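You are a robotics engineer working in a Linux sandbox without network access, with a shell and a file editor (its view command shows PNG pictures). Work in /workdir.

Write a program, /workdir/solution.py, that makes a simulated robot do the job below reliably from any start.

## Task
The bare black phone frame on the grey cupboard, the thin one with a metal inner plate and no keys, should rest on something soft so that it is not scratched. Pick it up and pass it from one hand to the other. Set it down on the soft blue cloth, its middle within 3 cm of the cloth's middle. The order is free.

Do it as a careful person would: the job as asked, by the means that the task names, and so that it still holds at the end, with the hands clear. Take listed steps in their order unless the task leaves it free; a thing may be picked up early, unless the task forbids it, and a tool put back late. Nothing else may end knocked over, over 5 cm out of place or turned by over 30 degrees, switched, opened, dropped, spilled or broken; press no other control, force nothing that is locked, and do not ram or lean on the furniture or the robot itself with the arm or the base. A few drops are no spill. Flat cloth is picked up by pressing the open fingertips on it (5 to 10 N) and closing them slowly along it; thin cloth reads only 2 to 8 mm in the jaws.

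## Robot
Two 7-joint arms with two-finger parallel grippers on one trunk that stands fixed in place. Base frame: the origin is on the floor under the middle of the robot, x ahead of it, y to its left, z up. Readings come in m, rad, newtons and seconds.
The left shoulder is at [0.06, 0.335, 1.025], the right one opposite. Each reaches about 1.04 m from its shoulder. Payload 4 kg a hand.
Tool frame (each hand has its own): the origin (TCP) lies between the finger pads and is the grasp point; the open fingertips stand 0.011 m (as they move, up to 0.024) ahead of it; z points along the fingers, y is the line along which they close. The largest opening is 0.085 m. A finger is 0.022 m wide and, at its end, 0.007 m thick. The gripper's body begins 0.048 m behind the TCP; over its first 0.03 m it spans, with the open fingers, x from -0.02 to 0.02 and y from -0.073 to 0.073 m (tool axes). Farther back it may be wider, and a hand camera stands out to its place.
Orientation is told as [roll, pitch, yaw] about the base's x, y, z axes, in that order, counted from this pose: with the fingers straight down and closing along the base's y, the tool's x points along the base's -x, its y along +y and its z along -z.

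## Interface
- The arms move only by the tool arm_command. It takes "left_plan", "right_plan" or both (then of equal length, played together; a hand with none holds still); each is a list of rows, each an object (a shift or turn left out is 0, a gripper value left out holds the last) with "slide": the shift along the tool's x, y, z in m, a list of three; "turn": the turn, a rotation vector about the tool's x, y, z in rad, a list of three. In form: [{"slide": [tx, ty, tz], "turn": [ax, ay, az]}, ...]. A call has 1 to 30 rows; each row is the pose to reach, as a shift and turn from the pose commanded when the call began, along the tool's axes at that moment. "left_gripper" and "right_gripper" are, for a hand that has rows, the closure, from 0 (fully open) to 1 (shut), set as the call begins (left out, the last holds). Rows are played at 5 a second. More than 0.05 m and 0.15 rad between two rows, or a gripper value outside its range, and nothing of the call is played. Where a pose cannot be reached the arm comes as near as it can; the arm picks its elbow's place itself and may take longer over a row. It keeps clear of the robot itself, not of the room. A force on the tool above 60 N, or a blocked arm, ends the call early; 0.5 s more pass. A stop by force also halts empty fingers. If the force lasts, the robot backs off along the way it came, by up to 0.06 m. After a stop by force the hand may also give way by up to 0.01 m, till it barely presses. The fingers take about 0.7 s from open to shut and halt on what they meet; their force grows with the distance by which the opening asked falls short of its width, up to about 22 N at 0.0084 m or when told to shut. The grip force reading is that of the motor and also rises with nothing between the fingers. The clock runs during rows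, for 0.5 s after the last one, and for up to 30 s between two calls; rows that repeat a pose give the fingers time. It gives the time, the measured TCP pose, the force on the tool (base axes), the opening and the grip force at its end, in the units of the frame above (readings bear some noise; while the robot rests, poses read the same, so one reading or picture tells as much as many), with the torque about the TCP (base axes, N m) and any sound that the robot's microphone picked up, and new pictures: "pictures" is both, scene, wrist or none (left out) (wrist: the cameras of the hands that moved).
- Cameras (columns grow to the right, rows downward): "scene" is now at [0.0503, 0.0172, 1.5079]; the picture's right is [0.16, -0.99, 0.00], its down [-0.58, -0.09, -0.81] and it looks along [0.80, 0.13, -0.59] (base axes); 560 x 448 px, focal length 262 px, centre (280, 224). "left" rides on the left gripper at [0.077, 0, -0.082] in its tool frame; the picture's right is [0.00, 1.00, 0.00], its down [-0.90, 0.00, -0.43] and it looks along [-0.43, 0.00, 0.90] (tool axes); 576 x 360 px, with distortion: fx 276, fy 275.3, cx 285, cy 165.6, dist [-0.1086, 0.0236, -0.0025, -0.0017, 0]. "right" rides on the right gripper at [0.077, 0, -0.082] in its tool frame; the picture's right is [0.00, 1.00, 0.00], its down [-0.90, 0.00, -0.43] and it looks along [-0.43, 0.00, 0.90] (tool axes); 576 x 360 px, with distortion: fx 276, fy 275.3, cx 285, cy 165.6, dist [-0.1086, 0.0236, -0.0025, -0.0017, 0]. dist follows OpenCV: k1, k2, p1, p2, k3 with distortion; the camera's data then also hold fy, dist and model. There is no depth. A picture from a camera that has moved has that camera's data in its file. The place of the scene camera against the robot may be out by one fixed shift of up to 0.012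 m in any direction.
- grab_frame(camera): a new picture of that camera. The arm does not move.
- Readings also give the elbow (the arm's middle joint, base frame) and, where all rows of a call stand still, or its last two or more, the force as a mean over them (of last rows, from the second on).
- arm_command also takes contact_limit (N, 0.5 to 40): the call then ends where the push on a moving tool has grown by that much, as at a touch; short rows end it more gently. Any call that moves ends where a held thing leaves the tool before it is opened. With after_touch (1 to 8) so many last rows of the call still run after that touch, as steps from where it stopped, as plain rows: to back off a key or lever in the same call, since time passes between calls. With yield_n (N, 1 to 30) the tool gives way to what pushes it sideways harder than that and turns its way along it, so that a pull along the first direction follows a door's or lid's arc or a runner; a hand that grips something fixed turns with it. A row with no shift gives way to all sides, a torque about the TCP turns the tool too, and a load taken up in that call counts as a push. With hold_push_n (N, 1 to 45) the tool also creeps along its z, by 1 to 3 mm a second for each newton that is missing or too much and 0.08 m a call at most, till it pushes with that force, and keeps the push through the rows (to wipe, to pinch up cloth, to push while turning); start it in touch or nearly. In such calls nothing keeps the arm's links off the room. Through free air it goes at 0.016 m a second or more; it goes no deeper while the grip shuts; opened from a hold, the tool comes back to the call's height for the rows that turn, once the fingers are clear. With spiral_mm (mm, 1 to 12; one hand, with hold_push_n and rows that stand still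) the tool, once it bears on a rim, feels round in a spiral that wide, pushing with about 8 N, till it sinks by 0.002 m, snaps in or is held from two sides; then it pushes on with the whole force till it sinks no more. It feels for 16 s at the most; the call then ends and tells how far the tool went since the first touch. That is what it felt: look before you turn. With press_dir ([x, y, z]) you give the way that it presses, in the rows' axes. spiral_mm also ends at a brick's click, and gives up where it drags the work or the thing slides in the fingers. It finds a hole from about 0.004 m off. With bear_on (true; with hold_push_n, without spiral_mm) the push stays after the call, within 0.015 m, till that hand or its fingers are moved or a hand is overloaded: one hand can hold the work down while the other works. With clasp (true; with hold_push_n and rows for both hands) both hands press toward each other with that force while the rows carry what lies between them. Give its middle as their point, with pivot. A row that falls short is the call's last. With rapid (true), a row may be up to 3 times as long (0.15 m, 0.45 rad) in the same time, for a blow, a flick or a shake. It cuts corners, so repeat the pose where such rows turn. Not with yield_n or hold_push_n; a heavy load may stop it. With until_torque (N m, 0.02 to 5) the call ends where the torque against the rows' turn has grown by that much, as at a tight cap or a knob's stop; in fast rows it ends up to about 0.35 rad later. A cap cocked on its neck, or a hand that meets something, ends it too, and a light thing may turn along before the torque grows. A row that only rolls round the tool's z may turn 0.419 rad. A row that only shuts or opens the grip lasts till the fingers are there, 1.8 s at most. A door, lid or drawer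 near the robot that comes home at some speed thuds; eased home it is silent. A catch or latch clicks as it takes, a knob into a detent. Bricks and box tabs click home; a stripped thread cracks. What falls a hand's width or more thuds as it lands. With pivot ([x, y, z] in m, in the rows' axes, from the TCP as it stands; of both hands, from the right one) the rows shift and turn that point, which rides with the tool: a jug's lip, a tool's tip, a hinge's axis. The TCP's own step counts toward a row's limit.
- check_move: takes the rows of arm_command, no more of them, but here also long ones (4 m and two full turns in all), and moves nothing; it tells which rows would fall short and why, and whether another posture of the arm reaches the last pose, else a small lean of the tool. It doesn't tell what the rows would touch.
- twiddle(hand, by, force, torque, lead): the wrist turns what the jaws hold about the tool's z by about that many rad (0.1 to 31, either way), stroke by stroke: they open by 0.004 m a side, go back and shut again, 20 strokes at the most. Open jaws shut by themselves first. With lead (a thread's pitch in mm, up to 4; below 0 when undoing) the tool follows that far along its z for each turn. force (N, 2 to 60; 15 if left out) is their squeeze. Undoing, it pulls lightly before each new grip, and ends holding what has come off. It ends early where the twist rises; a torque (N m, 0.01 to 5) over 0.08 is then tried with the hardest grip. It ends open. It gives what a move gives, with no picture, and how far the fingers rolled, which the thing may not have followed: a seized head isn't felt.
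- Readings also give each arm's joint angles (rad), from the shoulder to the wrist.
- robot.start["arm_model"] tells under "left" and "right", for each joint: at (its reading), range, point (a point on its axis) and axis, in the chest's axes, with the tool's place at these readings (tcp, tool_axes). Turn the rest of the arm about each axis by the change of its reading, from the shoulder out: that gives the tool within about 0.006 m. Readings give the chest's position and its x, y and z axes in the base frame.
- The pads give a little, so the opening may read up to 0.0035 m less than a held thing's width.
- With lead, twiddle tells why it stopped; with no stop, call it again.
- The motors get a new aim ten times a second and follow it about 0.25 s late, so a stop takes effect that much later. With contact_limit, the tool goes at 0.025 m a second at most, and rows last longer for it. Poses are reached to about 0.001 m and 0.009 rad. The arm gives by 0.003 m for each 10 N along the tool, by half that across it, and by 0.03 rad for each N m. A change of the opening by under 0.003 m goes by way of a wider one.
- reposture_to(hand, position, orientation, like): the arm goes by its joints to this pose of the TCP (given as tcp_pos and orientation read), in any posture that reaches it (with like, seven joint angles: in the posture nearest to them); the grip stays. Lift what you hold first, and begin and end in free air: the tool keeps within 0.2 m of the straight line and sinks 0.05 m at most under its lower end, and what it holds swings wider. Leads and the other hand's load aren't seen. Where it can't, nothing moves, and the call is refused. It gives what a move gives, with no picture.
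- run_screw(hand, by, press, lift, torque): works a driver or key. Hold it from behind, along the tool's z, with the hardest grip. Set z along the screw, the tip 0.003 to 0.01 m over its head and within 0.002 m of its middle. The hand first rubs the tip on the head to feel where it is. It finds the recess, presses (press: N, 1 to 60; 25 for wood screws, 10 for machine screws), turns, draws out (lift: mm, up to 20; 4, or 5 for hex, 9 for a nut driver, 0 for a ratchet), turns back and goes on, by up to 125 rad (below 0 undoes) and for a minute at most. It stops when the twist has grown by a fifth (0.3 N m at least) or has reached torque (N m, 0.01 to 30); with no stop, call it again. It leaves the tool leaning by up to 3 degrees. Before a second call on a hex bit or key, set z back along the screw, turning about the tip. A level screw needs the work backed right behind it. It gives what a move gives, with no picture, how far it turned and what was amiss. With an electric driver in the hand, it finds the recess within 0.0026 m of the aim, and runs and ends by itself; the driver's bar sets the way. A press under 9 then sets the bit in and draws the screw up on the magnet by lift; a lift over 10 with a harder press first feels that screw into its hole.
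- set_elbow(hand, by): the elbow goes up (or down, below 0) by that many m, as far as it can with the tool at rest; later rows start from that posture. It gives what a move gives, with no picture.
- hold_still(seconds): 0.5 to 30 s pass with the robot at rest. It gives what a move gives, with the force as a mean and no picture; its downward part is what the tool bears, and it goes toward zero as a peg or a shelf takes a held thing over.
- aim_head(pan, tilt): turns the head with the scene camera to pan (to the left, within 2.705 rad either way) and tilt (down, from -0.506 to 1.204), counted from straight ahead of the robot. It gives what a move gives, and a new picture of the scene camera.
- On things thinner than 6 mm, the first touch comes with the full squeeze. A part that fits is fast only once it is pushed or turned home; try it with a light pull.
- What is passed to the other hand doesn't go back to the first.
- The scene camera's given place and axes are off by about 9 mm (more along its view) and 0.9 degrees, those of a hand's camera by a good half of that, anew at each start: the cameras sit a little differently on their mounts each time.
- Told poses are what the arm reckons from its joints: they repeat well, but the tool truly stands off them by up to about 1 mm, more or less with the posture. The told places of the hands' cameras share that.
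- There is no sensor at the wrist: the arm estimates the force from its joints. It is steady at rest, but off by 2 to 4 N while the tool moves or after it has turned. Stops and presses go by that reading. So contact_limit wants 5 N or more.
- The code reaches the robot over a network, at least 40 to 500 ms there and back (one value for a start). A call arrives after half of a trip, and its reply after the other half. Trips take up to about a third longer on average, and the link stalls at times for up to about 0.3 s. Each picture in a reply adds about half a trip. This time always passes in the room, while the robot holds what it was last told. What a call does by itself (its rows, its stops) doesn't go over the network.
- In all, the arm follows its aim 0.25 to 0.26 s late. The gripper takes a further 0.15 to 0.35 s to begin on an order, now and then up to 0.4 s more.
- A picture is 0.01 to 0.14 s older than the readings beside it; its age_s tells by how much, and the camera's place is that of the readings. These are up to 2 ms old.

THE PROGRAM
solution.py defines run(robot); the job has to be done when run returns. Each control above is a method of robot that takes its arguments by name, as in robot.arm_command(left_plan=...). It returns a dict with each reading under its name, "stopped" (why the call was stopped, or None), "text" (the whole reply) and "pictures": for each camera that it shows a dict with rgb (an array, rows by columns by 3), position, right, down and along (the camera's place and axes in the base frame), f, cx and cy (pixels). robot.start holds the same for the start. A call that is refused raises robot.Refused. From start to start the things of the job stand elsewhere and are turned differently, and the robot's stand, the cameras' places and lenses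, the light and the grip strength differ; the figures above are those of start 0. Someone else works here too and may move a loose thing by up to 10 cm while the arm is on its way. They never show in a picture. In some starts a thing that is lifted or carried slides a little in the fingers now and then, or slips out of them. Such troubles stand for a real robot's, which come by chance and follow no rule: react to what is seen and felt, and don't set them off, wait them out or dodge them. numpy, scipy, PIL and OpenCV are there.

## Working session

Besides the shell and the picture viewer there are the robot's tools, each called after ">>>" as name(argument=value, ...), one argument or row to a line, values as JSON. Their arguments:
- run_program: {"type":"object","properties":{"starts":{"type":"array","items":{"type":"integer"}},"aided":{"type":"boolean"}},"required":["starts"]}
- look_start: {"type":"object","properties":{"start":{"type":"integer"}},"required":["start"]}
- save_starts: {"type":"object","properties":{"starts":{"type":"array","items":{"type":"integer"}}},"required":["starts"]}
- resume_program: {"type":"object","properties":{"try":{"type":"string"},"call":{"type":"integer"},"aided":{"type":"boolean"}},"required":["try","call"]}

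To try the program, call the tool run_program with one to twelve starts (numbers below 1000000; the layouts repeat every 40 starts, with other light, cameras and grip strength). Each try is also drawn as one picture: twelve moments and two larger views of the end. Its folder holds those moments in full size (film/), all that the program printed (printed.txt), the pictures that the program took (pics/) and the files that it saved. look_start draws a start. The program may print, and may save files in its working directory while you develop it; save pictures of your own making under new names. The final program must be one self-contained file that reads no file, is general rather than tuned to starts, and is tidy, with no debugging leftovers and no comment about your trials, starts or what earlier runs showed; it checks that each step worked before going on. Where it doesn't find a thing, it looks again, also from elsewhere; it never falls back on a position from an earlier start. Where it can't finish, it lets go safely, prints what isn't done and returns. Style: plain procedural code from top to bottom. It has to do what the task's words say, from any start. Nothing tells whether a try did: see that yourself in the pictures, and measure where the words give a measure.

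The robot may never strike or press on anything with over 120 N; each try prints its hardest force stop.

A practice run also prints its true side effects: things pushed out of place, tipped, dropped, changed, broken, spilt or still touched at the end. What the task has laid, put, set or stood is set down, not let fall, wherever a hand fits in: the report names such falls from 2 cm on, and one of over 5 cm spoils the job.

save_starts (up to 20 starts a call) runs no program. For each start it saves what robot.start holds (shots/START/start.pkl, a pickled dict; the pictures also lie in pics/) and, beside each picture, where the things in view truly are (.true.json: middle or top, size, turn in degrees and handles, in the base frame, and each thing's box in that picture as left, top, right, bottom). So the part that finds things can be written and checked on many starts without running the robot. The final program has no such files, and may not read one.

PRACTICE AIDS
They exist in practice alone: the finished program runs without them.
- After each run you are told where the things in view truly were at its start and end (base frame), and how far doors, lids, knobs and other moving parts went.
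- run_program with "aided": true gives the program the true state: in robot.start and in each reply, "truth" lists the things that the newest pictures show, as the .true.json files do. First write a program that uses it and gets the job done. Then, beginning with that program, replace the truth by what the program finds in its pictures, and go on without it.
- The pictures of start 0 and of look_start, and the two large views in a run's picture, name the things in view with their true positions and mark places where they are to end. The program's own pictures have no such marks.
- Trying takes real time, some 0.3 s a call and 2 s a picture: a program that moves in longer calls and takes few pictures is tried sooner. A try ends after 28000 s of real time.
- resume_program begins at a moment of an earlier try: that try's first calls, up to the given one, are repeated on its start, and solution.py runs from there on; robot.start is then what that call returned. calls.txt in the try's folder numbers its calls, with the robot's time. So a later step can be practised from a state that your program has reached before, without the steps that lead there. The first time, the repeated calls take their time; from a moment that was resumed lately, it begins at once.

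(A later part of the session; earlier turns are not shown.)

```bash
cd /workdir; ls; ls dev runs; cat dev/proto2.py
```

```text
dev
pics
runs
shots
solution.py
start0
dev:
base.py
common.py
k2.py
k3.py
k4.py
k5.py
k6.py
k7.py
kin.py
plan.py
proto2.py
sheet.py

runs:
002_start1
004_start0
005_start0
006_start0
007_start0
007_start1
007_start2
008_start15
008_start20
008_start30
008_start31
008_start36
008_start39
008_start5
008_start7
import numpy as np, cv2, pickle
from scipy.spatial.transform import Rotation
def rot(axis, a): return Rotation.from_rotvec(np.array(axis, float) * a).as_matrix()
X, Y, Z = np.eye(3)
def pose(now, hand):
    return np.array(now[hand + "_tcp_pos"], float), Rotation.from_euler("xyz", now[hand + "_orientation"]).as_matrix() @ np.diag([-1., 1, -1])
def leaning(heading, lean):
    return rot(Z, heading) @ rot(Y, -lean) @ np.diag([1., -1, -1])
def rows_for(now, goals, step=0.04, turn=0.13, n=None):
    parts = {}
    for h, (p, R) in goals.items():
        p0, R0 = pose(now, h)
        parts[h] = (R0.T @ (p - p0), Rotation.from_matrix(R0.T @ R).as_rotvec())
    n = n or max(1, int(np.ceil(max(max(np.linalg.norm(s) / step, np.linalg.norm(w) / turn) for s, w in parts.values()))))
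    return {h + "_plan": [{"slide": (s * k / n).tolist(), "turn": (w * k / n).tolist()} for k in range(1, n + 1)] for h, (s, w) in parts.items()}
def brief(tag, r, hands=("left","right")):
    print(tag, "| t", r["clock"], "stop", r["stopped"])
    for h in hands:
        print("   ", h[0], r[h + "_tcp_pos"], r[h + "_orientation"], "F", r[h + "_force"], "w", r[h + "_gripper_width"], r[h + "_gripper_force"], "q", np.round(r[h + "_joint angles"],2).tolist(), "el", np.round(r[h+"_elbow"],2).tolist())
    extra = [l for l in r["text"].split("\n") if not l.startswith(("left", "right", "clock", "chest", "head","stop","hardest"))]
    if extra: print("    extra:", extra)
def tip(w): return 0.011 + np.sqrt(0.057**2 - (w / 2 - 0.005)**2) - 0.0429
SIDE = {"left": 1, "right": -1}
def rot(axis, a): return cv2.Rodrigues(np.asarray(axis, float) * a)[0]
def turn_between(R0, R1): return Rotation.from_matrix(R1 @ R0.T).as_rotvec()
def between(a, b, share):
    return a[0] + (b[0] - a[0]) * share, rot(turn_between(a[1], b[1]), share) @ a[1]
def arm_shape(robot, hand, joints):
    model = robot.start["arm_model"][hand]
    R, t = np.array(robot.start["chest axes"], float).T, np.array(robot.start["chest position"], float)
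    axes, points = [], []
    for axis, point, at, q in zip(model["axis"], np.array(model["point"]), model["at"], joints):
        axes.append(R @ axis); points.append(R @ point + t)
        R = R @ rot(axis, q - at); t = points[-1] - R @ point
    return (R @ model["tcp"] + t, R @ np.array(model["tool_axes"]).T), np.array(axes), np.array(points)
def solve(robot, hand, joints, goal, rounds):
    joints = np.array(joints, float)
    for _ in range(rounds):
        (p, R), axes, points = arm_shape(robot, hand, joints)
        error = np.r_[goal[0] - p, 0.3 * turn_between(R, goal[1])]
        if np.linalg.norm(error) < 3e-4: break
        J = np.r_[np.cross(axes, p - points).T, 0.3 * axes.T]
        step = J.T @ np.linalg.solve(J @ J.T + 1e-4 * np.eye(6), error)
        joints += step / max(1, np.abs(step).max() / 0.4)
    return joints, np.linalg.norm(error), points
def strain(robot, hand, joints, route):
    low, high = np.array(robot.start["arm_model"][hand]["range"]).T
    here, worst = arm_shape(robot, hand, joints)[0], 0
    for goal in route:
        n = 1 + int(max(np.linalg.norm(goal[0] - here[0]) / 0.04, np.linalg.norm(turn_between(here[1], goal[1])) / 0.1))
        for k in range(1, n + 1):
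            joints, error, points = solve(robot, hand, joints, between(here, goal, k / n), 6)
            shoulder, elbow, wrist = points[[1, 3, 5]]
            out = np.cross(Z, wrist - shoulder); out = SIDE[hand] * (elbow - shoulder) @ out / np.linalg.norm(out)
            margin = min((joints - low).min(), (high - joints).min())
            worst = max(worst, error / 0.002, out / 0.06, 2 - margin / 0.15, (0.05 - SIDE[hand] * elbow[1]) / 0.12, (wrist[2] + 0.06 - elbow[2]) / 0.06)
        here = goal
    return worst
def best_posture(robot, hand, now, route):
    present = np.array(now[hand + "_joint angles"]); found = []
    for swivel in (0.0, 0.4, 0.8, 1.2):
        for roll in (0.0, 1.0, 2.0):
            q, error, _ = solve(robot, hand, [0.2 + 0.7 * swivel, 0.8, swivel, 1.6, roll, -0.3, -0.4 - 0.7 * roll], route[0], 40)
            if error < 0.001: found.append((max(strain(robot, hand, q, route), 0.5) + 0.03 * np.abs(q - present).max(), q))
    return min(found, key=lambda f: f[0]) if found else (np.inf, None)
def run(robot):
    now = robot.start
    log = []
    def keep(tag, hands):
        brief(tag, now, hands); log.append((tag, now)); pickle.dump(log, open("log.pkl", "wb"))
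    def go(tag, goals, step=0.04, turn=0.13, n=None, **kw):
        nonlocal now
        now = robot.arm_command(**rows_for(now, goals, step, turn, n), **kw); keep(tag, list(goals))
        if now["stopped"] and "blocked" in now["stopped"]: raise SystemExit
    def repost(tag, h, goal, q):
        nonlocal now
        print("like", np.round(q, 2))
        now = robot.reposture_to(hand=h, position=goal[0].tolist(), orientation=Rotation.from_matrix(goal[1] @ np.diag([-1., 1, -1])).as_euler("xyz").tolist(), like=list(map(float, q))); keep(tag, [h])
    def true(name):
        for _, r in log[::-1]:
            for t in r.get("truth", []):
                if t["name"] == name: return t
    L = np.radians(45); lowt = np.array([-.011, 0, tip(.068)])
    def grasp(c, F, deep=0.):
        R = F @ leaning(0, L); return c + F @ [-.05, 0, -.003 - deep] - R @ lowt, R
    def frame():
        t = true("phone frame"); return np.array(t["centre"]), rot(Z, np.radians(t["yaw"] + 90))
    up = lambda g, z: (g[0] + [0, 0, z], g[1])
    go("in", {h: (np.array([.42, .22 * s, 1.05]), pose(now, h)[1]) for h, s in SIDE.items()})
    repost("lookL", "left", (np.array([.58, .17, 1.03]), leaning(0, L)), [1.08, .24, .72, 2.01, .59, .26, -.95])
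    repost("lookR", "right", (np.array([.56, -.24, 1.03]), leaning(np.radians(40), L)), [0.0, .2, .08, 2.02, 2.04, -.58, -1.5])
    go("look", {h: pose(now, h) for h in SIDE}, pictures="both")
    c = np.array(true("wiping cloth")["centre"])
    F = rot(Y, -np.radians(18)) @ rot(Z, -np.pi / 2); C = c + [0, 0, .05]
    GL = grasp(C, F); GR = grasp(C, F @ rot(Z, np.pi), .003)
    for attempt in range(3):
        g = grasp(*frame())
        route = [up(g, .1), g, up(g, .04), GL]
        if strain(robot, "left", now["left_joint angles"], route) > .8:
            cost, q = best_posture(robot, "left", now, route); repost("rehover", "left", route[0], q)
        go("hover", {"left": up(g, .1)}, left_gripper=0, pictures="wrist")
        for k in range(6):
            g = grasp(*frame())
            go("near", {"left": up(g, .02)}, left_gripper=1 - .077 / .085, pictures="wrist")
            if np.linalg.norm(grasp(*frame())[0] - g[0]) < .002: break
        go("near2", {"left": up(g, .007)})
        go("touch", {"left": up(g, -.01)}, step=.001, contact_limit=5, pictures="wrist")
        p, R = pose(now, "left")
        print("low corner", p + R @ [-.011, 0, tip(now["left_gripper_width"])], true("phone frame"))
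        go("close", {"left": up(pose(now, "left"), .0015)}, n=1)
        go("close", {"left": pose(now, "left")}, n=1, left_gripper=1, pictures="wrist")
        go("lift", {"left": up(pose(now, "left"), .04)}, step=.01, pictures="wrist")
        print(true("phone frame"))
        if now["left_gripper_width"] < .06: continue
        go("carry", {"left": GL}, step=.025, turn=.1, pictures="wrist")
        print(true("phone frame"), "planned", C)
        if now["left_gripper_width"] > .06: break
    else: return
    n = F[:, 2]
    go("rpre", {"right": (GR[0] + .06 * n, GR[1])}, pictures="both")
    go("rnear", {"right": (GR[0] + .022 * n, GR[1])}, step=.02, pictures="both")
    go("rin", {"right": GR}, step=.005, contact_limit=6, pictures="wrist")
    go("rclose", {"right": pose(now, "right")}, n=1, right_gripper=1, pictures="wrist")
    if now["right_gripper_width"] < .06: return
    go("lopen", {"left": pose(now, "left")}, n=1, left_gripper=0, pictures="wrist")
    go("laway", {"left": (GL[0] + F @ [-.04, 0, .07], GL[1])}, step=.02, pictures="both")
    print(true("phone frame"))
    go("laway2", {"left": (np.array([.56, .22, 1.03]), leaning(np.radians(-40), L))}, pictures="wrist")
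    P = grasp(np.array(true("wiping cloth")["centre"]) + [0, 0, .003], np.eye(3))
    go("over", {"right": up(P, .04)}, step=.025, turn=.1, pictures="both")
    P = grasp(np.array(true("wiping cloth")["centre"]) + [0, 0, .003], np.eye(3))
    go("over2", {"right": up(P, .01)}, step=.01, pictures="wrist")
    go("down", {"right": up(P, -.012)}, step=.001, contact_limit=5, pictures="wrist")
    p, R = pose(now, "right")
    print("low corner", p + R @ lowt, true("phone frame"))
    go("ropen", {"right": pose(now, "right")}, n=1, right_gripper=.08, pictures="wrist")
    go("up", {"right": (p + [-.02, 0, .1], R)}, step=.02, pictures="both")
    print(true("phone frame"))
```

```bash
cd /workdir; cat dev/common.py dev/base.py dev/plan.py dev/sheet.py; ls runs/008_start30 runs/008_start30/*/ | head -120
```

```text
import pickle,json,numpy as np,cv2
from scipy.spatial.transform import Rotation as Rot
def load(s): return pickle.load(open(f'/workdir/shots/{s}/start.pkl','rb'))
def truth(s):
    T={}
    for c in ['scene','left','right']:
        for t in json.load(open(f'/workdir/shots/{s}/pics/000_{c}.true.json'))['things']:
            T.setdefault(t['name'],t)
    return T
def project(p,P):
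    P=np.asarray(P,float); d=P-np.asarray(p['position'])
    z=d@np.asarray(p['along']); x=d@np.asarray(p['right'])/z; y=d@np.asarray(p['down'])/z
    if p.get('dist') is not None:
        k1,k2,p1,p2,k3=p['dist']; r2=x*x+y*y; g=1+k1*r2+k2*r2*r2+k3*r2**3
        x,y=x*g+2*p1*x*y+p2*(r2+2*x*x), y*g+p1*(r2+2*y*y)+2*p2*x*y
    return np.stack([p['f']*x+p['cx'],p.get('fy',p['f'])*y+p['cy']],-1)
def ray(p,u,v):
    K=np.array([[p['f'],0,p['cx']],[0,p.get('fy',p['f']),p['cy']],[0,0,1]])
    x,y=cv2.undistortPoints(np.array([[[u,v]]],float),K,np.array(p.get('dist',np.zeros(5)),float))[0,0]
    return np.array(p['along'])+x*np.array(p['right'])+y*np.array(p['down'])
def hit(p,u,v,z):
    r=ray(p,u,v); return np.array(p['position'])+r*(z-p['position'][2])/r[2]
import numpy as np, cv2, pickle
from scipy.spatial.transform import Rotation
def rot(axis, a): return Rotation.from_rotvec(np.array(axis, float) * a).as_matrix()
X, Y, Z = np.eye(3)
def pose(now, hand):
    return np.array(now[hand + "_tcp_pos"], float), Rotation.from_euler("xyz", now[hand + "_orientation"]).as_matrix() @ np.diag([-1., 1, -1])
def leaning(heading, lean):
    return rot(Z, heading) @ rot(Y, -lean) @ np.diag([1., -1, -1])
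def rows_for(now, goals, step=0.04, turn=0.13, n=None):
    parts = {}
    for h, (p, R) in goals.items():
        p0, R0 = pose(now, h)
        parts[h] = (R0.T @ (p - p0), Rotation.from_matrix(R0.T @ R).as_rotvec())
    n = n or max(1, int(np.ceil(max(max(np.linalg.norm(s) / step, np.linalg.norm(w) / turn) for s, w in parts.values()))))
    return {h + "_plan": [{"slide": (s * k / n).tolist(), "turn": (w * k / n).tolist()} for k in range(1, n + 1)] for h, (s, w) in parts.items()}
def brief(tag, r, hands=("left","right")):
    print(tag, "| t", r["clock"], "stop", r["stopped"])
    for h in hands:
        print("   ", h[0], r[h + "_tcp_pos"], r[h + "_orientation"], "F", r[h + "_force"], "w", r[h + "_gripper_width"], r[h + "_gripper_force"], "q", np.round(r[h + "_joint angles"],2).tolist(), "el", np.round(r[h+"_elbow"],2).tolist())
    extra = [l for l in r["text"].split("\n") if not l.startswith(("left", "right", "clock", "chest", "head","stop","hardest"))]
    if extra: print("    extra:", extra)
def tip(w): return 0.011 + np.sqrt(0.057**2 - (w / 2 - 0.005)**2) - 0.0429
SIDE = {"left": 1, "right": -1}
def rot(axis, a): return cv2.Rodrigues(np.asarray(axis, float) * a)[0]
def turn_between(R0, R1): return Rotation.from_matrix(R1 @ R0.T).as_rotvec()
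def between(a, b, share):
    return a[0] + (b[0] - a[0]) * share, rot(turn_between(a[1], b[1]), share) @ a[1]
def arm_shape(robot, hand, joints):
    model = robot.start["arm_model"][hand]
    R, t = np.array(robot.start["chest axes"], float).T, np.array(robot.start["chest position"], float)
    axes, points = [], []
    for axis, point, at, q in zip(model["axis"], np.array(model["point"]), model["at"], joints):
        axes.append(R @ axis); points.append(R @ point + t)
        R = R @ rot(axis, q - at); t = points[-1] - R @ point
    return (R @ model["tcp"] + t, R @ np.array(model["tool_axes"]).T), np.array(axes), np.array(points)
def solve(robot, hand, joints, goal, rounds):
    joints = np.array(joints, float)
    for _ in range(rounds):
        (p, R), axes, points = arm_shape(robot, hand, joints)
        error = np.r_[goal[0] - p, 0.3 * turn_between(R, goal[1])]
        if np.linalg.norm(error) < 3e-4: break
        J = np.r_[np.cross(axes, p - points).T, 0.3 * axes.T]
        step = J.T @ np.linalg.solve(J @ J.T + 1e-4 * np.eye(6), error)
        joints += step / max(1, np.abs(step).max() / 0.4)
    return joints, np.linalg.norm(error), points
def strain(robot, hand, joints, route):
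    low, high = np.array(robot.start["arm_model"][hand]["range"]).T
    here, worst = arm_shape(robot, hand, joints)[0], 0
    for goal in route:
        n = 1 + int(max(np.linalg.norm(goal[0] - here[0]) / 0.04, np.linalg.norm(turn_between(here[1], goal[1])) / 0.1))
        for k in range(1, n + 1):
            joints, error, points = solve(robot, hand, joints, between(here, goal, k / n), 6)
            shoulder, elbow, wrist = points[[1, 3, 5]]
            out = np.cross(Z, wrist - shoulder); out = SIDE[hand] * (elbow - shoulder) @ out / np.linalg.norm(out)
            margin = min((joints - low).min(), (high - joints).min())
            worst = max(worst, error / 0.002, out / 0.06, 2 - margin / 0.15, (0.05 - SIDE[hand] * elbow[1]) / 0.12, (wrist[2] + 0.06 - elbow[2]) / 0.06)
        here = goal
    return worst
def best_posture(robot, hand, now, route):
    present = np.array(now[hand + "_joint angles"]); found = []
    for swivel in (0.0, 0.4, 0.8, 1.2):
        for roll in (0.0, 1.0, 2.0):
            q, error, _ = solve(robot, hand, [0.2 + 0.7 * swivel, 0.8, swivel, 1.6, roll, -0.3, -0.4 - 0.7 * roll], route[0], 40)
            if error < 0.001: found.append((max(strain(robot, hand, q, route), 0.5) + 0.03 * np.abs(q - present).max(), q))
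    return min(found, key=lambda f: f[0]) if found else (np.inf, None)
import sys,glob
from PIL import Image,ImageDraw
def sheet(files,out,cols=3):
    ims=[Image.open(f).convert('RGB') for f in files]
    w=max(i.width for i in ims);h=max(i.height for i in ims)
    W=Image.new('RGB',(w*cols,h*((len(ims)+cols-1)//cols)))
    for k,(i,f) in enumerate(zip(ims,files)):
        ImageDraw.Draw(i).text((3,3),'/'.join(f.split('/')[-3::2]),fill=(255,255,0)); W.paste(i,((k%cols)*w,(k//cols)*h))
    W.save(out)
if __name__=='__main__':
    d=sys.argv[1]; sheet([f'{d}/pics/{n}.png' for n in sys.argv[2:]],'/workdir/pics/s.png')
runs/008_start30:
calls.txt
film
film.png
log.pkl
notes.txt
pics
printed.txt
solution.py

runs/008_start30/film/:
00_0s.png
01_13s.png
02_25s.png
03_25s.png
04_25s.png
05_31s.png
06_38s.png
07_43s.png
08_45s.png
09_45s.png
10_46s.png
11_50s.png

runs/008_start30/pics/:
000_left.json
000_left.png
000_right.json
000_right.png
000_scene.json
000_scene.png
006_left.json
006_left.png
006_right.json
006_right.png
006_scene.json
006_scene.png
008_left.json
008_left.png
009_left.json
009_left.png
012_left.json
012_left.png
014_left.json
014_left.png
016_left.json
016_left.png
017_left.json
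017_left.png
019_right.json
019_right.png
019_scene.json
019_scene.png
020_right.json
020_right.png
020_scene.json
020_scene.png
021_right.json
021_right.png
022_right.json
022_right.png
```

```bash
cd /workdir; for s in 30 5; do echo == $s; cut -c1-260 runs/008_start$s/notes.txt | tail -42; done
```

```text
== 30
in | t 1.6 stop None
    l [0.4194, 0.2202, 1.0502] [-0.002, -0.003, 0.0] F [1.6, 0.5, -0.5] w 0.0853 0.0 q [-0.23, 0.22, -0.65, 1.64, 0.14, 1.32, 2.7] el [0.15, 0.36, 1.44]
    r [0.4198, -0.2206, 1.0505] [-0.001, -0.004, 0.0] F [-0.2, 1.0, -0.1] w 0.0853 0.2 q [-0.62, 0.48, -1.38, 1.63, 0.48, 1.43, 2.34] el [0.21, -0.45, 1.4]
like [ 1.08  0.24  0.72  2.01  0.59  0.26 -0.95]
lookL | t 12.8 stop None
    l [0.58, 0.1703, 1.0305] [0.005, 0.787, 3.14] F [1.7, 2.4, -2.4] w 0.0853 0.1 q [1.09, 0.24, 0.74, 2.02, 0.57, 0.25, -0.93] el [0.11, 0.24, 1.43]
like [ 0.    0.2   0.08  2.02  2.04 -0.58 -1.5 ]
lookR | t 24.5 stop None
    r [0.5603, -0.2398, 1.0302] [0.007, 0.787, -2.437] F [4.2, 1.1, 3.6] w 0.0853 0.0 q [-0.06, 0.2, 0.1, 2.01, 2.04, -0.67, -1.46] el [0.14, -0.34, 1.44]
look | t 25.3 stop None
    l [0.5799, 0.1705, 1.0304] [0.003, 0.787, 3.14] F [0.0, 3.1, -0.9] w 0.0853 0.0 q [1.09, 0.24, 0.74, 2.02, 0.57, 0.25, -0.93] el [0.11, 0.24, 1.43]
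    r [0.5604, -0.2397, 1.0297] [0.005, 0.787, -2.438] F [4.1, 0.9, 3.2] w 0.0853 0.0 q [-0.06, 0.2, 0.1, 2.02, 2.04, -0.67, -1.46] el [0.14, -0.34, 1.44]
like [ 0.85  1.05  0.74  1.   -0.35  0.54 -0.42]
rehover | t 29.2 stop None
    l [0.8207, -0.0116, 0.9194] [0.002, 0.784, -3.141] F [1.1, 3.4, -1.9] w 0.0853 0.0 q [0.85, 1.06, 0.75, 1.0, -0.38, 0.54, -0.4] el [0.31, 0.06, 1.23]
hover | t 29.9 stop None
    l [0.8204, -0.0128, 0.9204] [0.003, 0.785, -3.14] F [0.6, 2.3, -3.2] w 0.0853 0.1 q [0.85, 1.06, 0.75, 1.0, -0.38, 0.54, -0.4] el [0.31, 0.06, 1.23]
near | t 31.1 stop None
    l [0.8207, -0.0112, 0.8408] [-0.007, 0.787, 3.137] F [1.5, 1.2, -1.0] w 0.077 0.1 q [0.85, 1.16, 0.72, 1.05, -0.39, 0.4, -0.43] el [0.32, 0.04, 1.19]
near2 | t 32.0 stop None
    l [0.8216, -0.0123, 0.8265] [0.005, 0.785, -3.138] F [1.6, 2.9, -1.5] w 0.077 0.1 q [0.85, 1.18, 0.71, 1.05, -0.4, 0.38, -0.43] el [0.32, 0.04, 1.18]
touch | t 35.0 stop stopped in row 12 (left hand): the force on the tool changed by as much as was asked; the commanded pose now lies on the row's line, as far along as the tool got
    l [0.8201, -0.0123, 0.8175] [0.001, 0.784, -3.14] F [-2.4, -0.7, 1.8] w 0.077 0.1 q [0.85, 1.19, 0.71, 1.06, -0.4, 0.36, -0.44] el [0.32, 0.04, 1.18]
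low corner [ 0.82234963 -0.01231063  0.79966594] {'name': 'phone frame', 'centre': [0.875, -0.012, 0.803], 'size': [0.068, 0.14, 0.006], 'yaw': -90.0, 'tilt': 0, 'foot_top_z': [0.8, 0.806]}
close | t 35.8 stop None
    l [0.8201, -0.0117, 0.8183] [0.003, 0.784, -3.14] F [-2.1, -1.2, 0.4] w 0.077 0.1 q [0.85, 1.19, 0.71, 1.06, -0.4, 0.36, -0.43] el [0.32, 0.04, 1.18]
close | t 37.5 stop None
    l [0.8203, -0.0123, 0.82] [0.003, 0.785, -3.14] F [-0.3, 0.2, 1.5] w 0.068 39.5 q [0.85, 1.19, 0.71, 1.06, -0.4, 0.37, -0.44] el [0.32, 0.04, 1.18]
lift | t 39.1 stop None
    l [0.8203, -0.0119, 0.8591] [-0.004, 0.782, 3.14] F [-0.6, 0.0, -2.9] w 0.068 39.8 q [0.85, 1.13, 0.72, 1.04, -0.38, 0.44, -0.43] el [0.32, 0.05, 1.2]
{'name': 'phone frame', 'centre': [0.874, -0.012, 0.828], 'size': [0.068, 0.14, 0.006], 'yaw': -90.0, 'tilt': 16, 'foot_top_z': [0.806, 0.85]}
carry | t 43.0 stop None
    l [0.7689, -0.1187, 0.869] [-0.442, 0.736, 1.258] F [-0.1, -0.9, -1.5] w 0.068 39.9 q [0.08, 1.33, -0.99, 0.75, 0.34, 0.74, 1.34] el [0.47, 0.3, 1.13]
{'name': 'phone frame', 'centre': [0.778, -0.172, 0.839], 'size': [0.068, 0.14, 0.006], 'yaw': 179.0, 'tilt': 24, 'foot_top_z': [0.807, 0.871]} planned [ 0.774 -0.173  0.853]
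rpre | t 45.2 stop None
    r [0.7514, -0.2275, 0.9234] [0.426, 0.739, -1.271] F [3.3, 2.2, 1.8] w 0.0853 0.1 q [-0.17, 0.98, 0.04, 1.01, 2.21, -1.23, -0.88] el [0.4, -0.4, 1.26]
rnear | t 46.2 stop None
    r [0.7622, -0.2265, 0.8871] [0.436, 0.735, -1.265] F [2.5, 1.9, 3.1] w 0.0853 0.0 q [-0.17, 1.04, 0.04, 0.99, 2.19, -1.19, -0.84] el [0.42, -0.4, 1.24]
rin | t 47.9 stop None
    r [0.7696, -0.2276, 0.8655] [0.423, 0.738, -1.283] F [0.3, -0.5, 0.1] w 0.0853 0.1 q [-0.16, 1.09, 0.04, 0.96, 2.18, -1.19, -0.84] el [0.43, -0.4, 1.22]
rclose | t 49.8 stop None
    r [0.7697, -0.2278, 0.8659] [0.423, 0.738, -1.283] F [-0.2, -0.7, 0.4] w 0.0 30.3 q [-0.16, 1.09, 0.04, 0.96, 2.18, -1.18, -0.84] el [0.43, -0.4, 1.22]
== 5
    r [0.42, -0.2207, 1.0494] [0.002, 0.0, -0.002] F [-0.3, 0.8, 0.9] w 0.0853 0.1 q [-0.51, 0.33, -1.08, 1.63, 0.3, 1.35, 2.53] el [0.17, -0.4, 1.42]
like [ 1.08  0.24  0.72  2.01  0.59  0.26 -0.95]
lookL | t 12.7 stop None
    l [0.5801, 0.1696, 1.0301] [0.005, 0.784, -3.138] F [1.2, -4.5, 1.7] w 0.0853 0.1 q [1.09, 0.24, 0.74, 2.01, 0.56, 0.25, -0.93] el [0.12, 0.24, 1.43]
like [ 0.    0.2   0.08  2.02  2.04 -0.58 -1.5 ]
lookR | t 25.1 stop None
    r [0.5605, -0.2404, 1.0304] [0.008, 0.787, -2.438] F [2.3, -0.7, -5.4] w 0.0853 0.1 q [-0.07, 0.2, 0.09, 2.01, 2.05, -0.66, -1.47] el [0.14, -0.34, 1.44]
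look | t 26.0 stop None
    l [0.5801, 0.1698, 1.0301] [0.003, 0.784, -3.138] F [0.5, -5.2, 1.5] w 0.0853 0.0 q [1.09, 0.24, 0.74, 2.01, 0.56, 0.25, -0.93] el [0.12, 0.24, 1.43]
    r [0.5606, -0.2402, 1.0304] [0.008, 0.785, -2.438] F [1.9, -1.0, -5.0] w 0.0853 0.0 q [-0.07, 0.2, 0.09, 2.01, 2.05, -0.66, -1.47] el [0.14, -0.34, 1.44]
like [ 0.66  0.74  0.23  1.51  0.83  0.3  -1.27]
rehover | t 28.8 stop None
    l [0.7373, 0.0663, 0.9194] [-0.005, 0.787, 3.137] F [-0.1, -4.7, 1.4] w 0.0853 0.1 q [0.68, 0.75, 0.27, 1.51, 0.77, 0.28, -1.22] el [0.29, 0.15, 1.33]
hover | t 29.7 stop None
    l [0.7381, 0.0652, 0.9209] [0.007, 0.785, -3.138] F [0.3, -5.7, 0.9] w 0.0853 0.1 q [0.67, 0.74, 0.26, 1.51, 0.76, 0.28, -1.22] el [0.29, 0.16, 1.33]
near | t 31.1 stop None
    l [0.7371, 0.0666, 0.8393] [-0.003, 0.785, 3.138] F [-2.1, -5.0, 3.4] w 0.0772 0.1 q [0.81, 0.92, 0.49, 1.57, 0.76, 0.07, -1.36] el [0.3, 0.09, 1.28]
near | t 32.4 stop None
    l [0.7211, 0.126, 0.8404] [0.009, 0.785, -3.138] F [-1.0, -5.7, 0.8] w 0.0772 0.1 q [0.81, 0.88, 0.62, 1.73, 0.75, -0.12, -1.34] el [0.29, 0.1, 1.29]
near2 | t 33.5 stop None
    l [0.7226, 0.1265, 0.8261] [-0.005, 0.787, -3.135] F [-0.3, -4.5, 0.9] w 0.0772 0.0 q [0.84, 0.93, 0.66, 1.72, 0.75, -0.14, -1.39] el [0.29, 0.08, 1.27]
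touch | t 37.2 stop stopped in row 15 (left hand): the force on the tool changed by as much as was asked; the commanded pose now lies on the row's line, as far along as the tool got
    l [0.7218, 0.1257, 0.8175] [0.0, 0.791, -3.142] F [-0.1, 1.2, 1.3] w 0.0772 0.0 q [0.85, 0.96, 0.69, 1.74, 0.72, -0.18, -1.38] el [0.29, 0.07, 1.26]
low corner [0.72412263 0.12569905 0.79973332] {'name': 'phone frame', 'centre': [0.776, 0.126, 0.803], 'size': [0.068, 0.14, 0.006], 'yaw': -90.0, 'tilt': 0, 'foot_top_z': [0.8, 0.806]}
close | t 38.4 stop None
    l [0.7216, 0.126, 0.8188] [-0.003, 0.782, 3.14] F [0.4, 0.9, 0.4] w 0.0772 0.2 q [0.84, 0.94, 0.66, 1.73, 0.74, -0.16, -1.38] el [0.29, 0.08, 1.27]
close | t 40.6 stop None
    l [0.7217, 0.1256, 0.8203] [0.0, 0.784, 3.14] F [0.4, 0.1, 2.9] w 0.068 37.0 q [0.84, 0.94, 0.66, 1.73, 0.74, -0.17, -1.37] el [0.29, 0.08, 1.27]
lift | t 42.6 stop None
    l [0.7215, 0.1256, 0.8592] [-0.002, 0.784, 3.14] F [-0.9, -2.4, -1.0] w 0.068 36.6 q [0.78, 0.83, 0.56, 1.72, 0.8, -0.05, -1.34] el [0.29, 0.12, 1.31]
{'name': 'phone frame', 'centre': [0.777, 0.127, 0.842], 'size': [0.068, 0.14, 0.006], 'yaw': -89.0, 'tilt': 0, 'foot_top_z': [0.839, 0.845]}
carry | t 46.8 stop None
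    l [0.7185, -0.1172, 0.8686] [-0.428, 0.733, 1.276] F [0.9, 1.4, 0.3] w 0.068 36.0 q [0.62, 1.09, 0.59, 1.08, 1.62, -1.03, -1.01] el [0.37, 0.12, 1.22]
{'name': 'phone frame', 'centre': [0.725, -0.172, 0.849], 'size': [0.068, 0.14, 0.006], 'yaw': -180.0, 'tilt': 18, 'foot_top_z': [0.831, 0.866]} planned [ 0.724 -0.172  0.853]
rpre | t 49.2 stop None
    r [0.7016, -0.226, 0.923] [0.436, 0.737, -1.265] F [1.5, -1.2, -2.5] w 0.0853 0.0 q [-0.2, 0.86, 0.0, 1.27, 2.19, -1.14, -0.75] el [0.37, -0.4, 1.3]
rnear | t 50.6 stop None
    r [0.7123, -0.226, 0.8879] [0.429, 0.74, -1.27] F [0.9, 0.0, -3.5] w 0.0853 0.0 q [-0.2, 0.93, 0.0, 1.24, 2.17, -1.11, -0.72] el [0.39, -0.4, 1.27]
rin | t 52.6 stop None
    r [0.7201, -0.2271, 0.8657] [0.429, 0.74, -1.274] F [0.0, -0.6, 0.6] w 0.0853 0.0 q [-0.19, 0.98, 0.0, 1.22, 2.16, -1.1, -0.7] el [0.4, -0.4, 1.26]
rclose | t 54.9 stop stopped in row 1 (right hand): the held thing left the tool; the commanded pose is now the measured one
    r [0.7204, -0.2272, 0.8667] [0.434, 0.737, -1.274] F [-0.8, -1.7, -0.9] w 0.0 29.3 q [-0.19, 0.98, 0.0, 1.23, 2.16, -1.09, -0.7] el [0.4, -0.4, 1.26]
```

View /workdir/runs/008_start30/film.png

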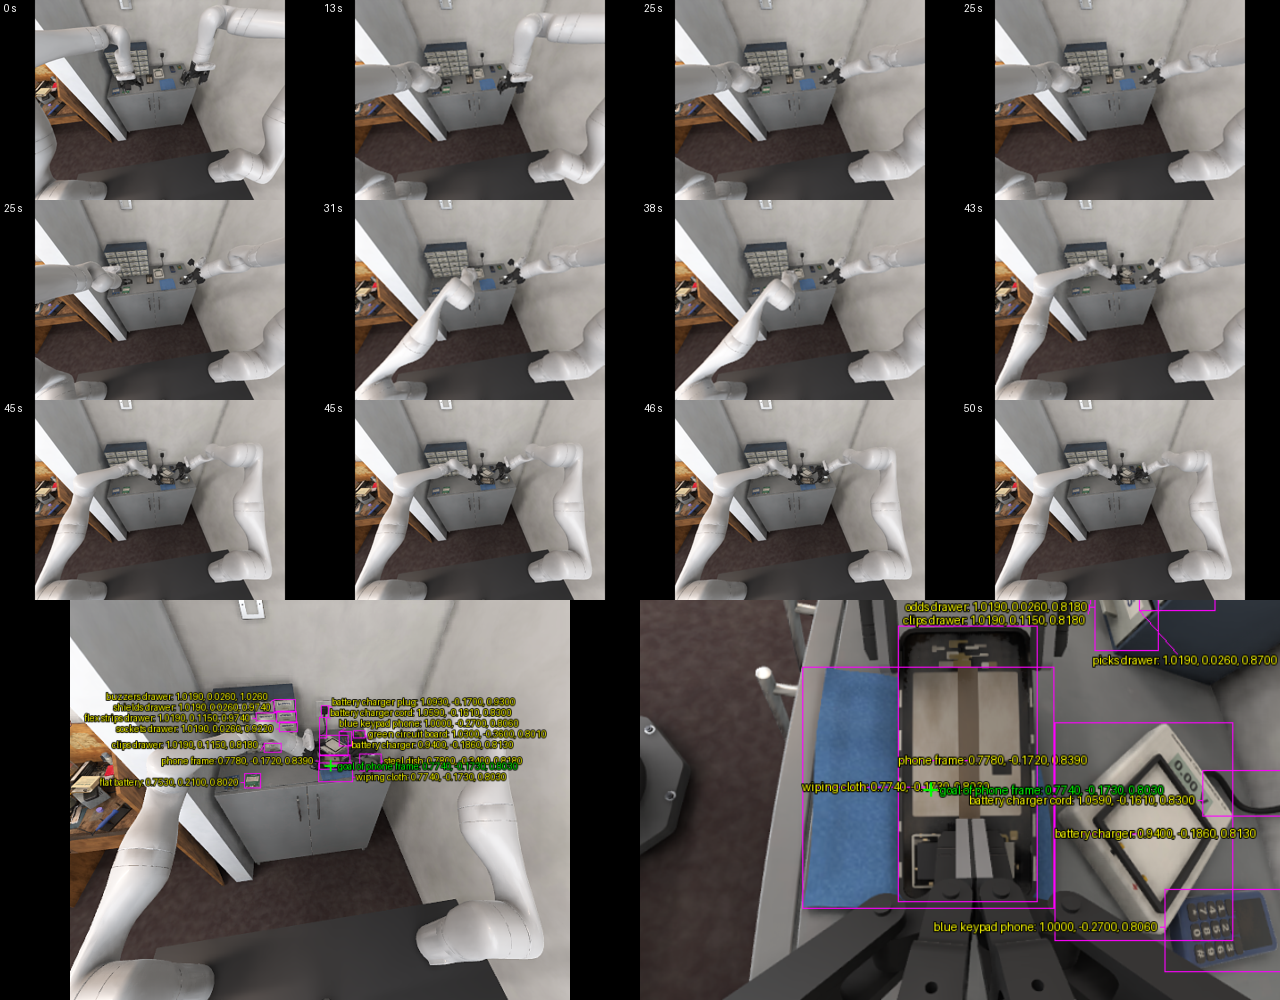

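```bash
cd /workdir; for s in 15 36 7 20 31 39; do echo == $s; grep -E "^(lift|carry|rclose|laway |down|\{|low)" runs/008_start$s/notes.txt | sed -e "s/'name': 'phone frame', //; s/'size': \[0.068, 0.14, 0.006\], //" | cut -c1-200; done; cd dev; python3 sheet.py ../runs/008_start30 006_left 008_left 009_left 014_left 016_left 017_left
```

```text
== 15
low corner [0.69424769 0.13709228 0.79992767] {'centre': [0.746, 0.138, 0.803], 'yaw': -90.0, 'tilt': 0, 'foot_top_z': [0.8, 0.806]}
lift | t 37.5 stop None
{'centre': [0.747, 0.138, 0.842], 'yaw': -90.0, 'tilt': 0, 'foot_top_z': [0.839, 0.845]}
carry | t 41.4 stop None
{'centre': [0.677, -0.122, 0.844], 'yaw': -180.0, 'tilt': 20, 'foot_top_z': [0.819, 0.869]} planned [ 0.674 -0.123  0.853]
rclose | t 48.5 stop None
== 36
low corner [0.72089017 0.04999651 0.79974554] {'centre': [0.773, 0.05, 0.803], 'yaw': -90.0, 'tilt': 0, 'foot_top_z': [0.8, 0.806]}
lift | t 39.2 stop stopped in row 5 (left hand): the held thing left the tool; the commanded pose is now the measured one
{'centre': [0.772, 0.05, 0.803], 'yaw': -90.0, 'tilt': 0, 'foot_top_z': [0.8, 0.806]}
low corner [0.7198724  0.0498922  0.79984336] {'centre': [0.772, 0.05, 0.803], 'yaw': -90.0, 'tilt': 0, 'foot_top_z': [0.8, 0.806]}
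lift | t 50.3 stop None
{'centre': [0.77, 0.052, 0.829], 'yaw': -89.0, 'tilt': 16, 'foot_top_z': [0.807, 0.85]}
carry | t 54.2 stop None
{'centre': [0.68, -0.121, 0.837], 'yaw': -180.0, 'tilt': 26, 'foot_top_z': [0.803, 0.871]} planned [ 0.674 -0.123  0.853]
rclose | t 61.1 stop None
== 7
low corner [0.70987659 0.16627121 0.79899848] {'centre': [0.762, 0.167, 0.803], 'yaw': -89.0, 'tilt': 0, 'foot_top_z': [0.8, 0.806]}
lift | t 39.9 stop None
{'centre': [0.763, 0.166, 0.842], 'yaw': -89.0, 'tilt': 0, 'foot_top_z': [0.839, 0.845]}
carry | t 44.0 stop None
{'centre': [0.725, -0.073, 0.853], 'yaw': 180.0, 'tilt': 18, 'foot_top_z': [0.839, 0.867]} planned [ 0.724 -0.073  0.853]
rclose | t 51.2 stop None
laway | t 54.2 stop None
{'centre': [0.724, -0.073, 0.852], 'yaw': 180.0, 'tilt': 18, 'foot_top_z': [0.838, 0.865]}
down | t 67.3 stop stopped in row 15 (right hand): the force on the tool changed by as much as was asked; the commanded pose now lies on the row's line, as far along as the tool got
low corner [ 0.67477535 -0.07213844  0.80350468] {'centre': [0.725, -0.072, 0.809], 'yaw': 90.0, 'tilt': 0, 'foot_top_z': [0.805, 0.812]}
{'centre': [0.725, -0.072, 0.808], 'yaw': 90.0, 'tilt': 0, 'foot_top_z': [0.805, 0.811]}
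== 20
low corner [0.68848042 0.22989653 0.7999153 ] {'centre': [0.74, 0.231, 0.803], 'yaw': -90.0, 'tilt': 0, 'foot_top_z': [0.8, 0.806]}
lift | t 37.3 stop None
{'centre': [0.74, 0.23, 0.842], 'yaw': -90.0, 'tilt': 0, 'foot_top_z': [0.839, 0.845]}
carry | t 41.2 stop None
{'centre': [0.674, -0.071, 0.853], 'yaw': -180.0, 'tilt': 18, 'foot_top_z': [0.84, 0.867]} planned [ 0.674 -0.072  0.853]
rclose | t 48.7 stop None
laway | t 51.6 stop None
{'centre': [0.673, -0.07, 0.852], 'yaw': -180.0, 'tilt': 18, 'foot_top_z': [0.839, 0.865]}
down | t 63.7 stop stopped in row 15 (right hand): the force on the tool changed by as much as was asked; the commanded pose now lies on the row's line, as far along as the tool got
low corner [ 0.62449589 -0.07112693  0.8029869 ] {'centre': [0.677, -0.071, 0.809], 'yaw': 90.0, 'tilt': 0, 'foot_top_z': [0.806, 0.812]}
{'centre': [0.677, -0.071, 0.808], 'yaw': 90.0, 'tilt': 0, 'foot_top_z': [0.805, 0.811]}
== 31
low corner [0.61887374 0.13629219 0.79990171] {'centre': [0.671, 0.136, 0.803], 'yaw': -90.0, 'tilt': 0, 'foot_top_z': [0.8, 0.806]}
lift | t 38.0 stop None
{'centre': [0.671, 0.136, 0.842], 'yaw': -90.0, 'tilt': 0, 'foot_top_z': [0.839, 0.845]}
carry | t 42.1 stop None
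{'centre': [0.674, -0.174, 0.853], 'yaw': -180.0, 'tilt': 18, 'foot_top_z': [0.839, 0.866]} planned [ 0.674 -0.173  0.853]
rclose | t 49.9 stop None
laway | t 53.2 stop None
{'centre': [0.674, -0.175, 0.853], 'yaw': 180.0, 'tilt': 18, 'foot_top_z': [0.84, 0.867]}
down | t 65.6 stop stopped in row 13 (right hand): the force on the tool changed by as much as was asked; the commanded pose now lies on the row's line, as far along as the tool got
low corner [ 0.62503554 -0.17269819  0.80349568] {'centre': [0.673, -0.173, 0.809], 'yaw': 90.0, 'tilt': 0, 'foot_top_z': [0.806, 0.812]}
{'centre': [0.672, -0.173, 0.808], 'yaw': 90.0, 'tilt': 0, 'foot_top_z': [0.805, 0.811]}
== 39
low corner [0.7188994  0.04662389 0.8000342 ] {'centre': [0.771, 0.045, 0.803], 'yaw': -92.0, 'tilt': 0, 'foot_top_z': [0.8, 0.806]}
lift | t 38.3 stop None
{'centre': [0.771, 0.046, 0.843], 'yaw': -92.0, 'tilt': 0, 'foot_top_z': [0.84, 0.846]}
carry | t 42.5 stop None
{'centre': [0.724, -0.172, 0.852], 'yaw': -179.0, 'tilt': 18, 'foot_top_z': [0.838, 0.865]} planned [ 0.724 -0.173  0.853]
rclose | t 50.1 stop None
laway | t 53.7 stop None
{'centre': [0.723, -0.171, 0.85], 'yaw': -180.0, 'tilt': 18, 'foot_top_z': [0.836, 0.864]}
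down | t 66.3 stop stopped in row 13 (right hand): the force on the tool changed by as much as was asked; the commanded pose now lies on the row's line, as far along as the tool got
low corner [ 0.67471563 -0.17272435  0.80436948] {'centre': [0.727, -0.173, 0.808], 'yaw': 91.0, 'tilt': 1, 'foot_top_z': [0.804, 0.812]}
{'centre': [0.726, -0.173, 0.808], 'yaw': 91.0, 'tilt': 0, 'foot_top_z': [0.805, 0.811]}
```

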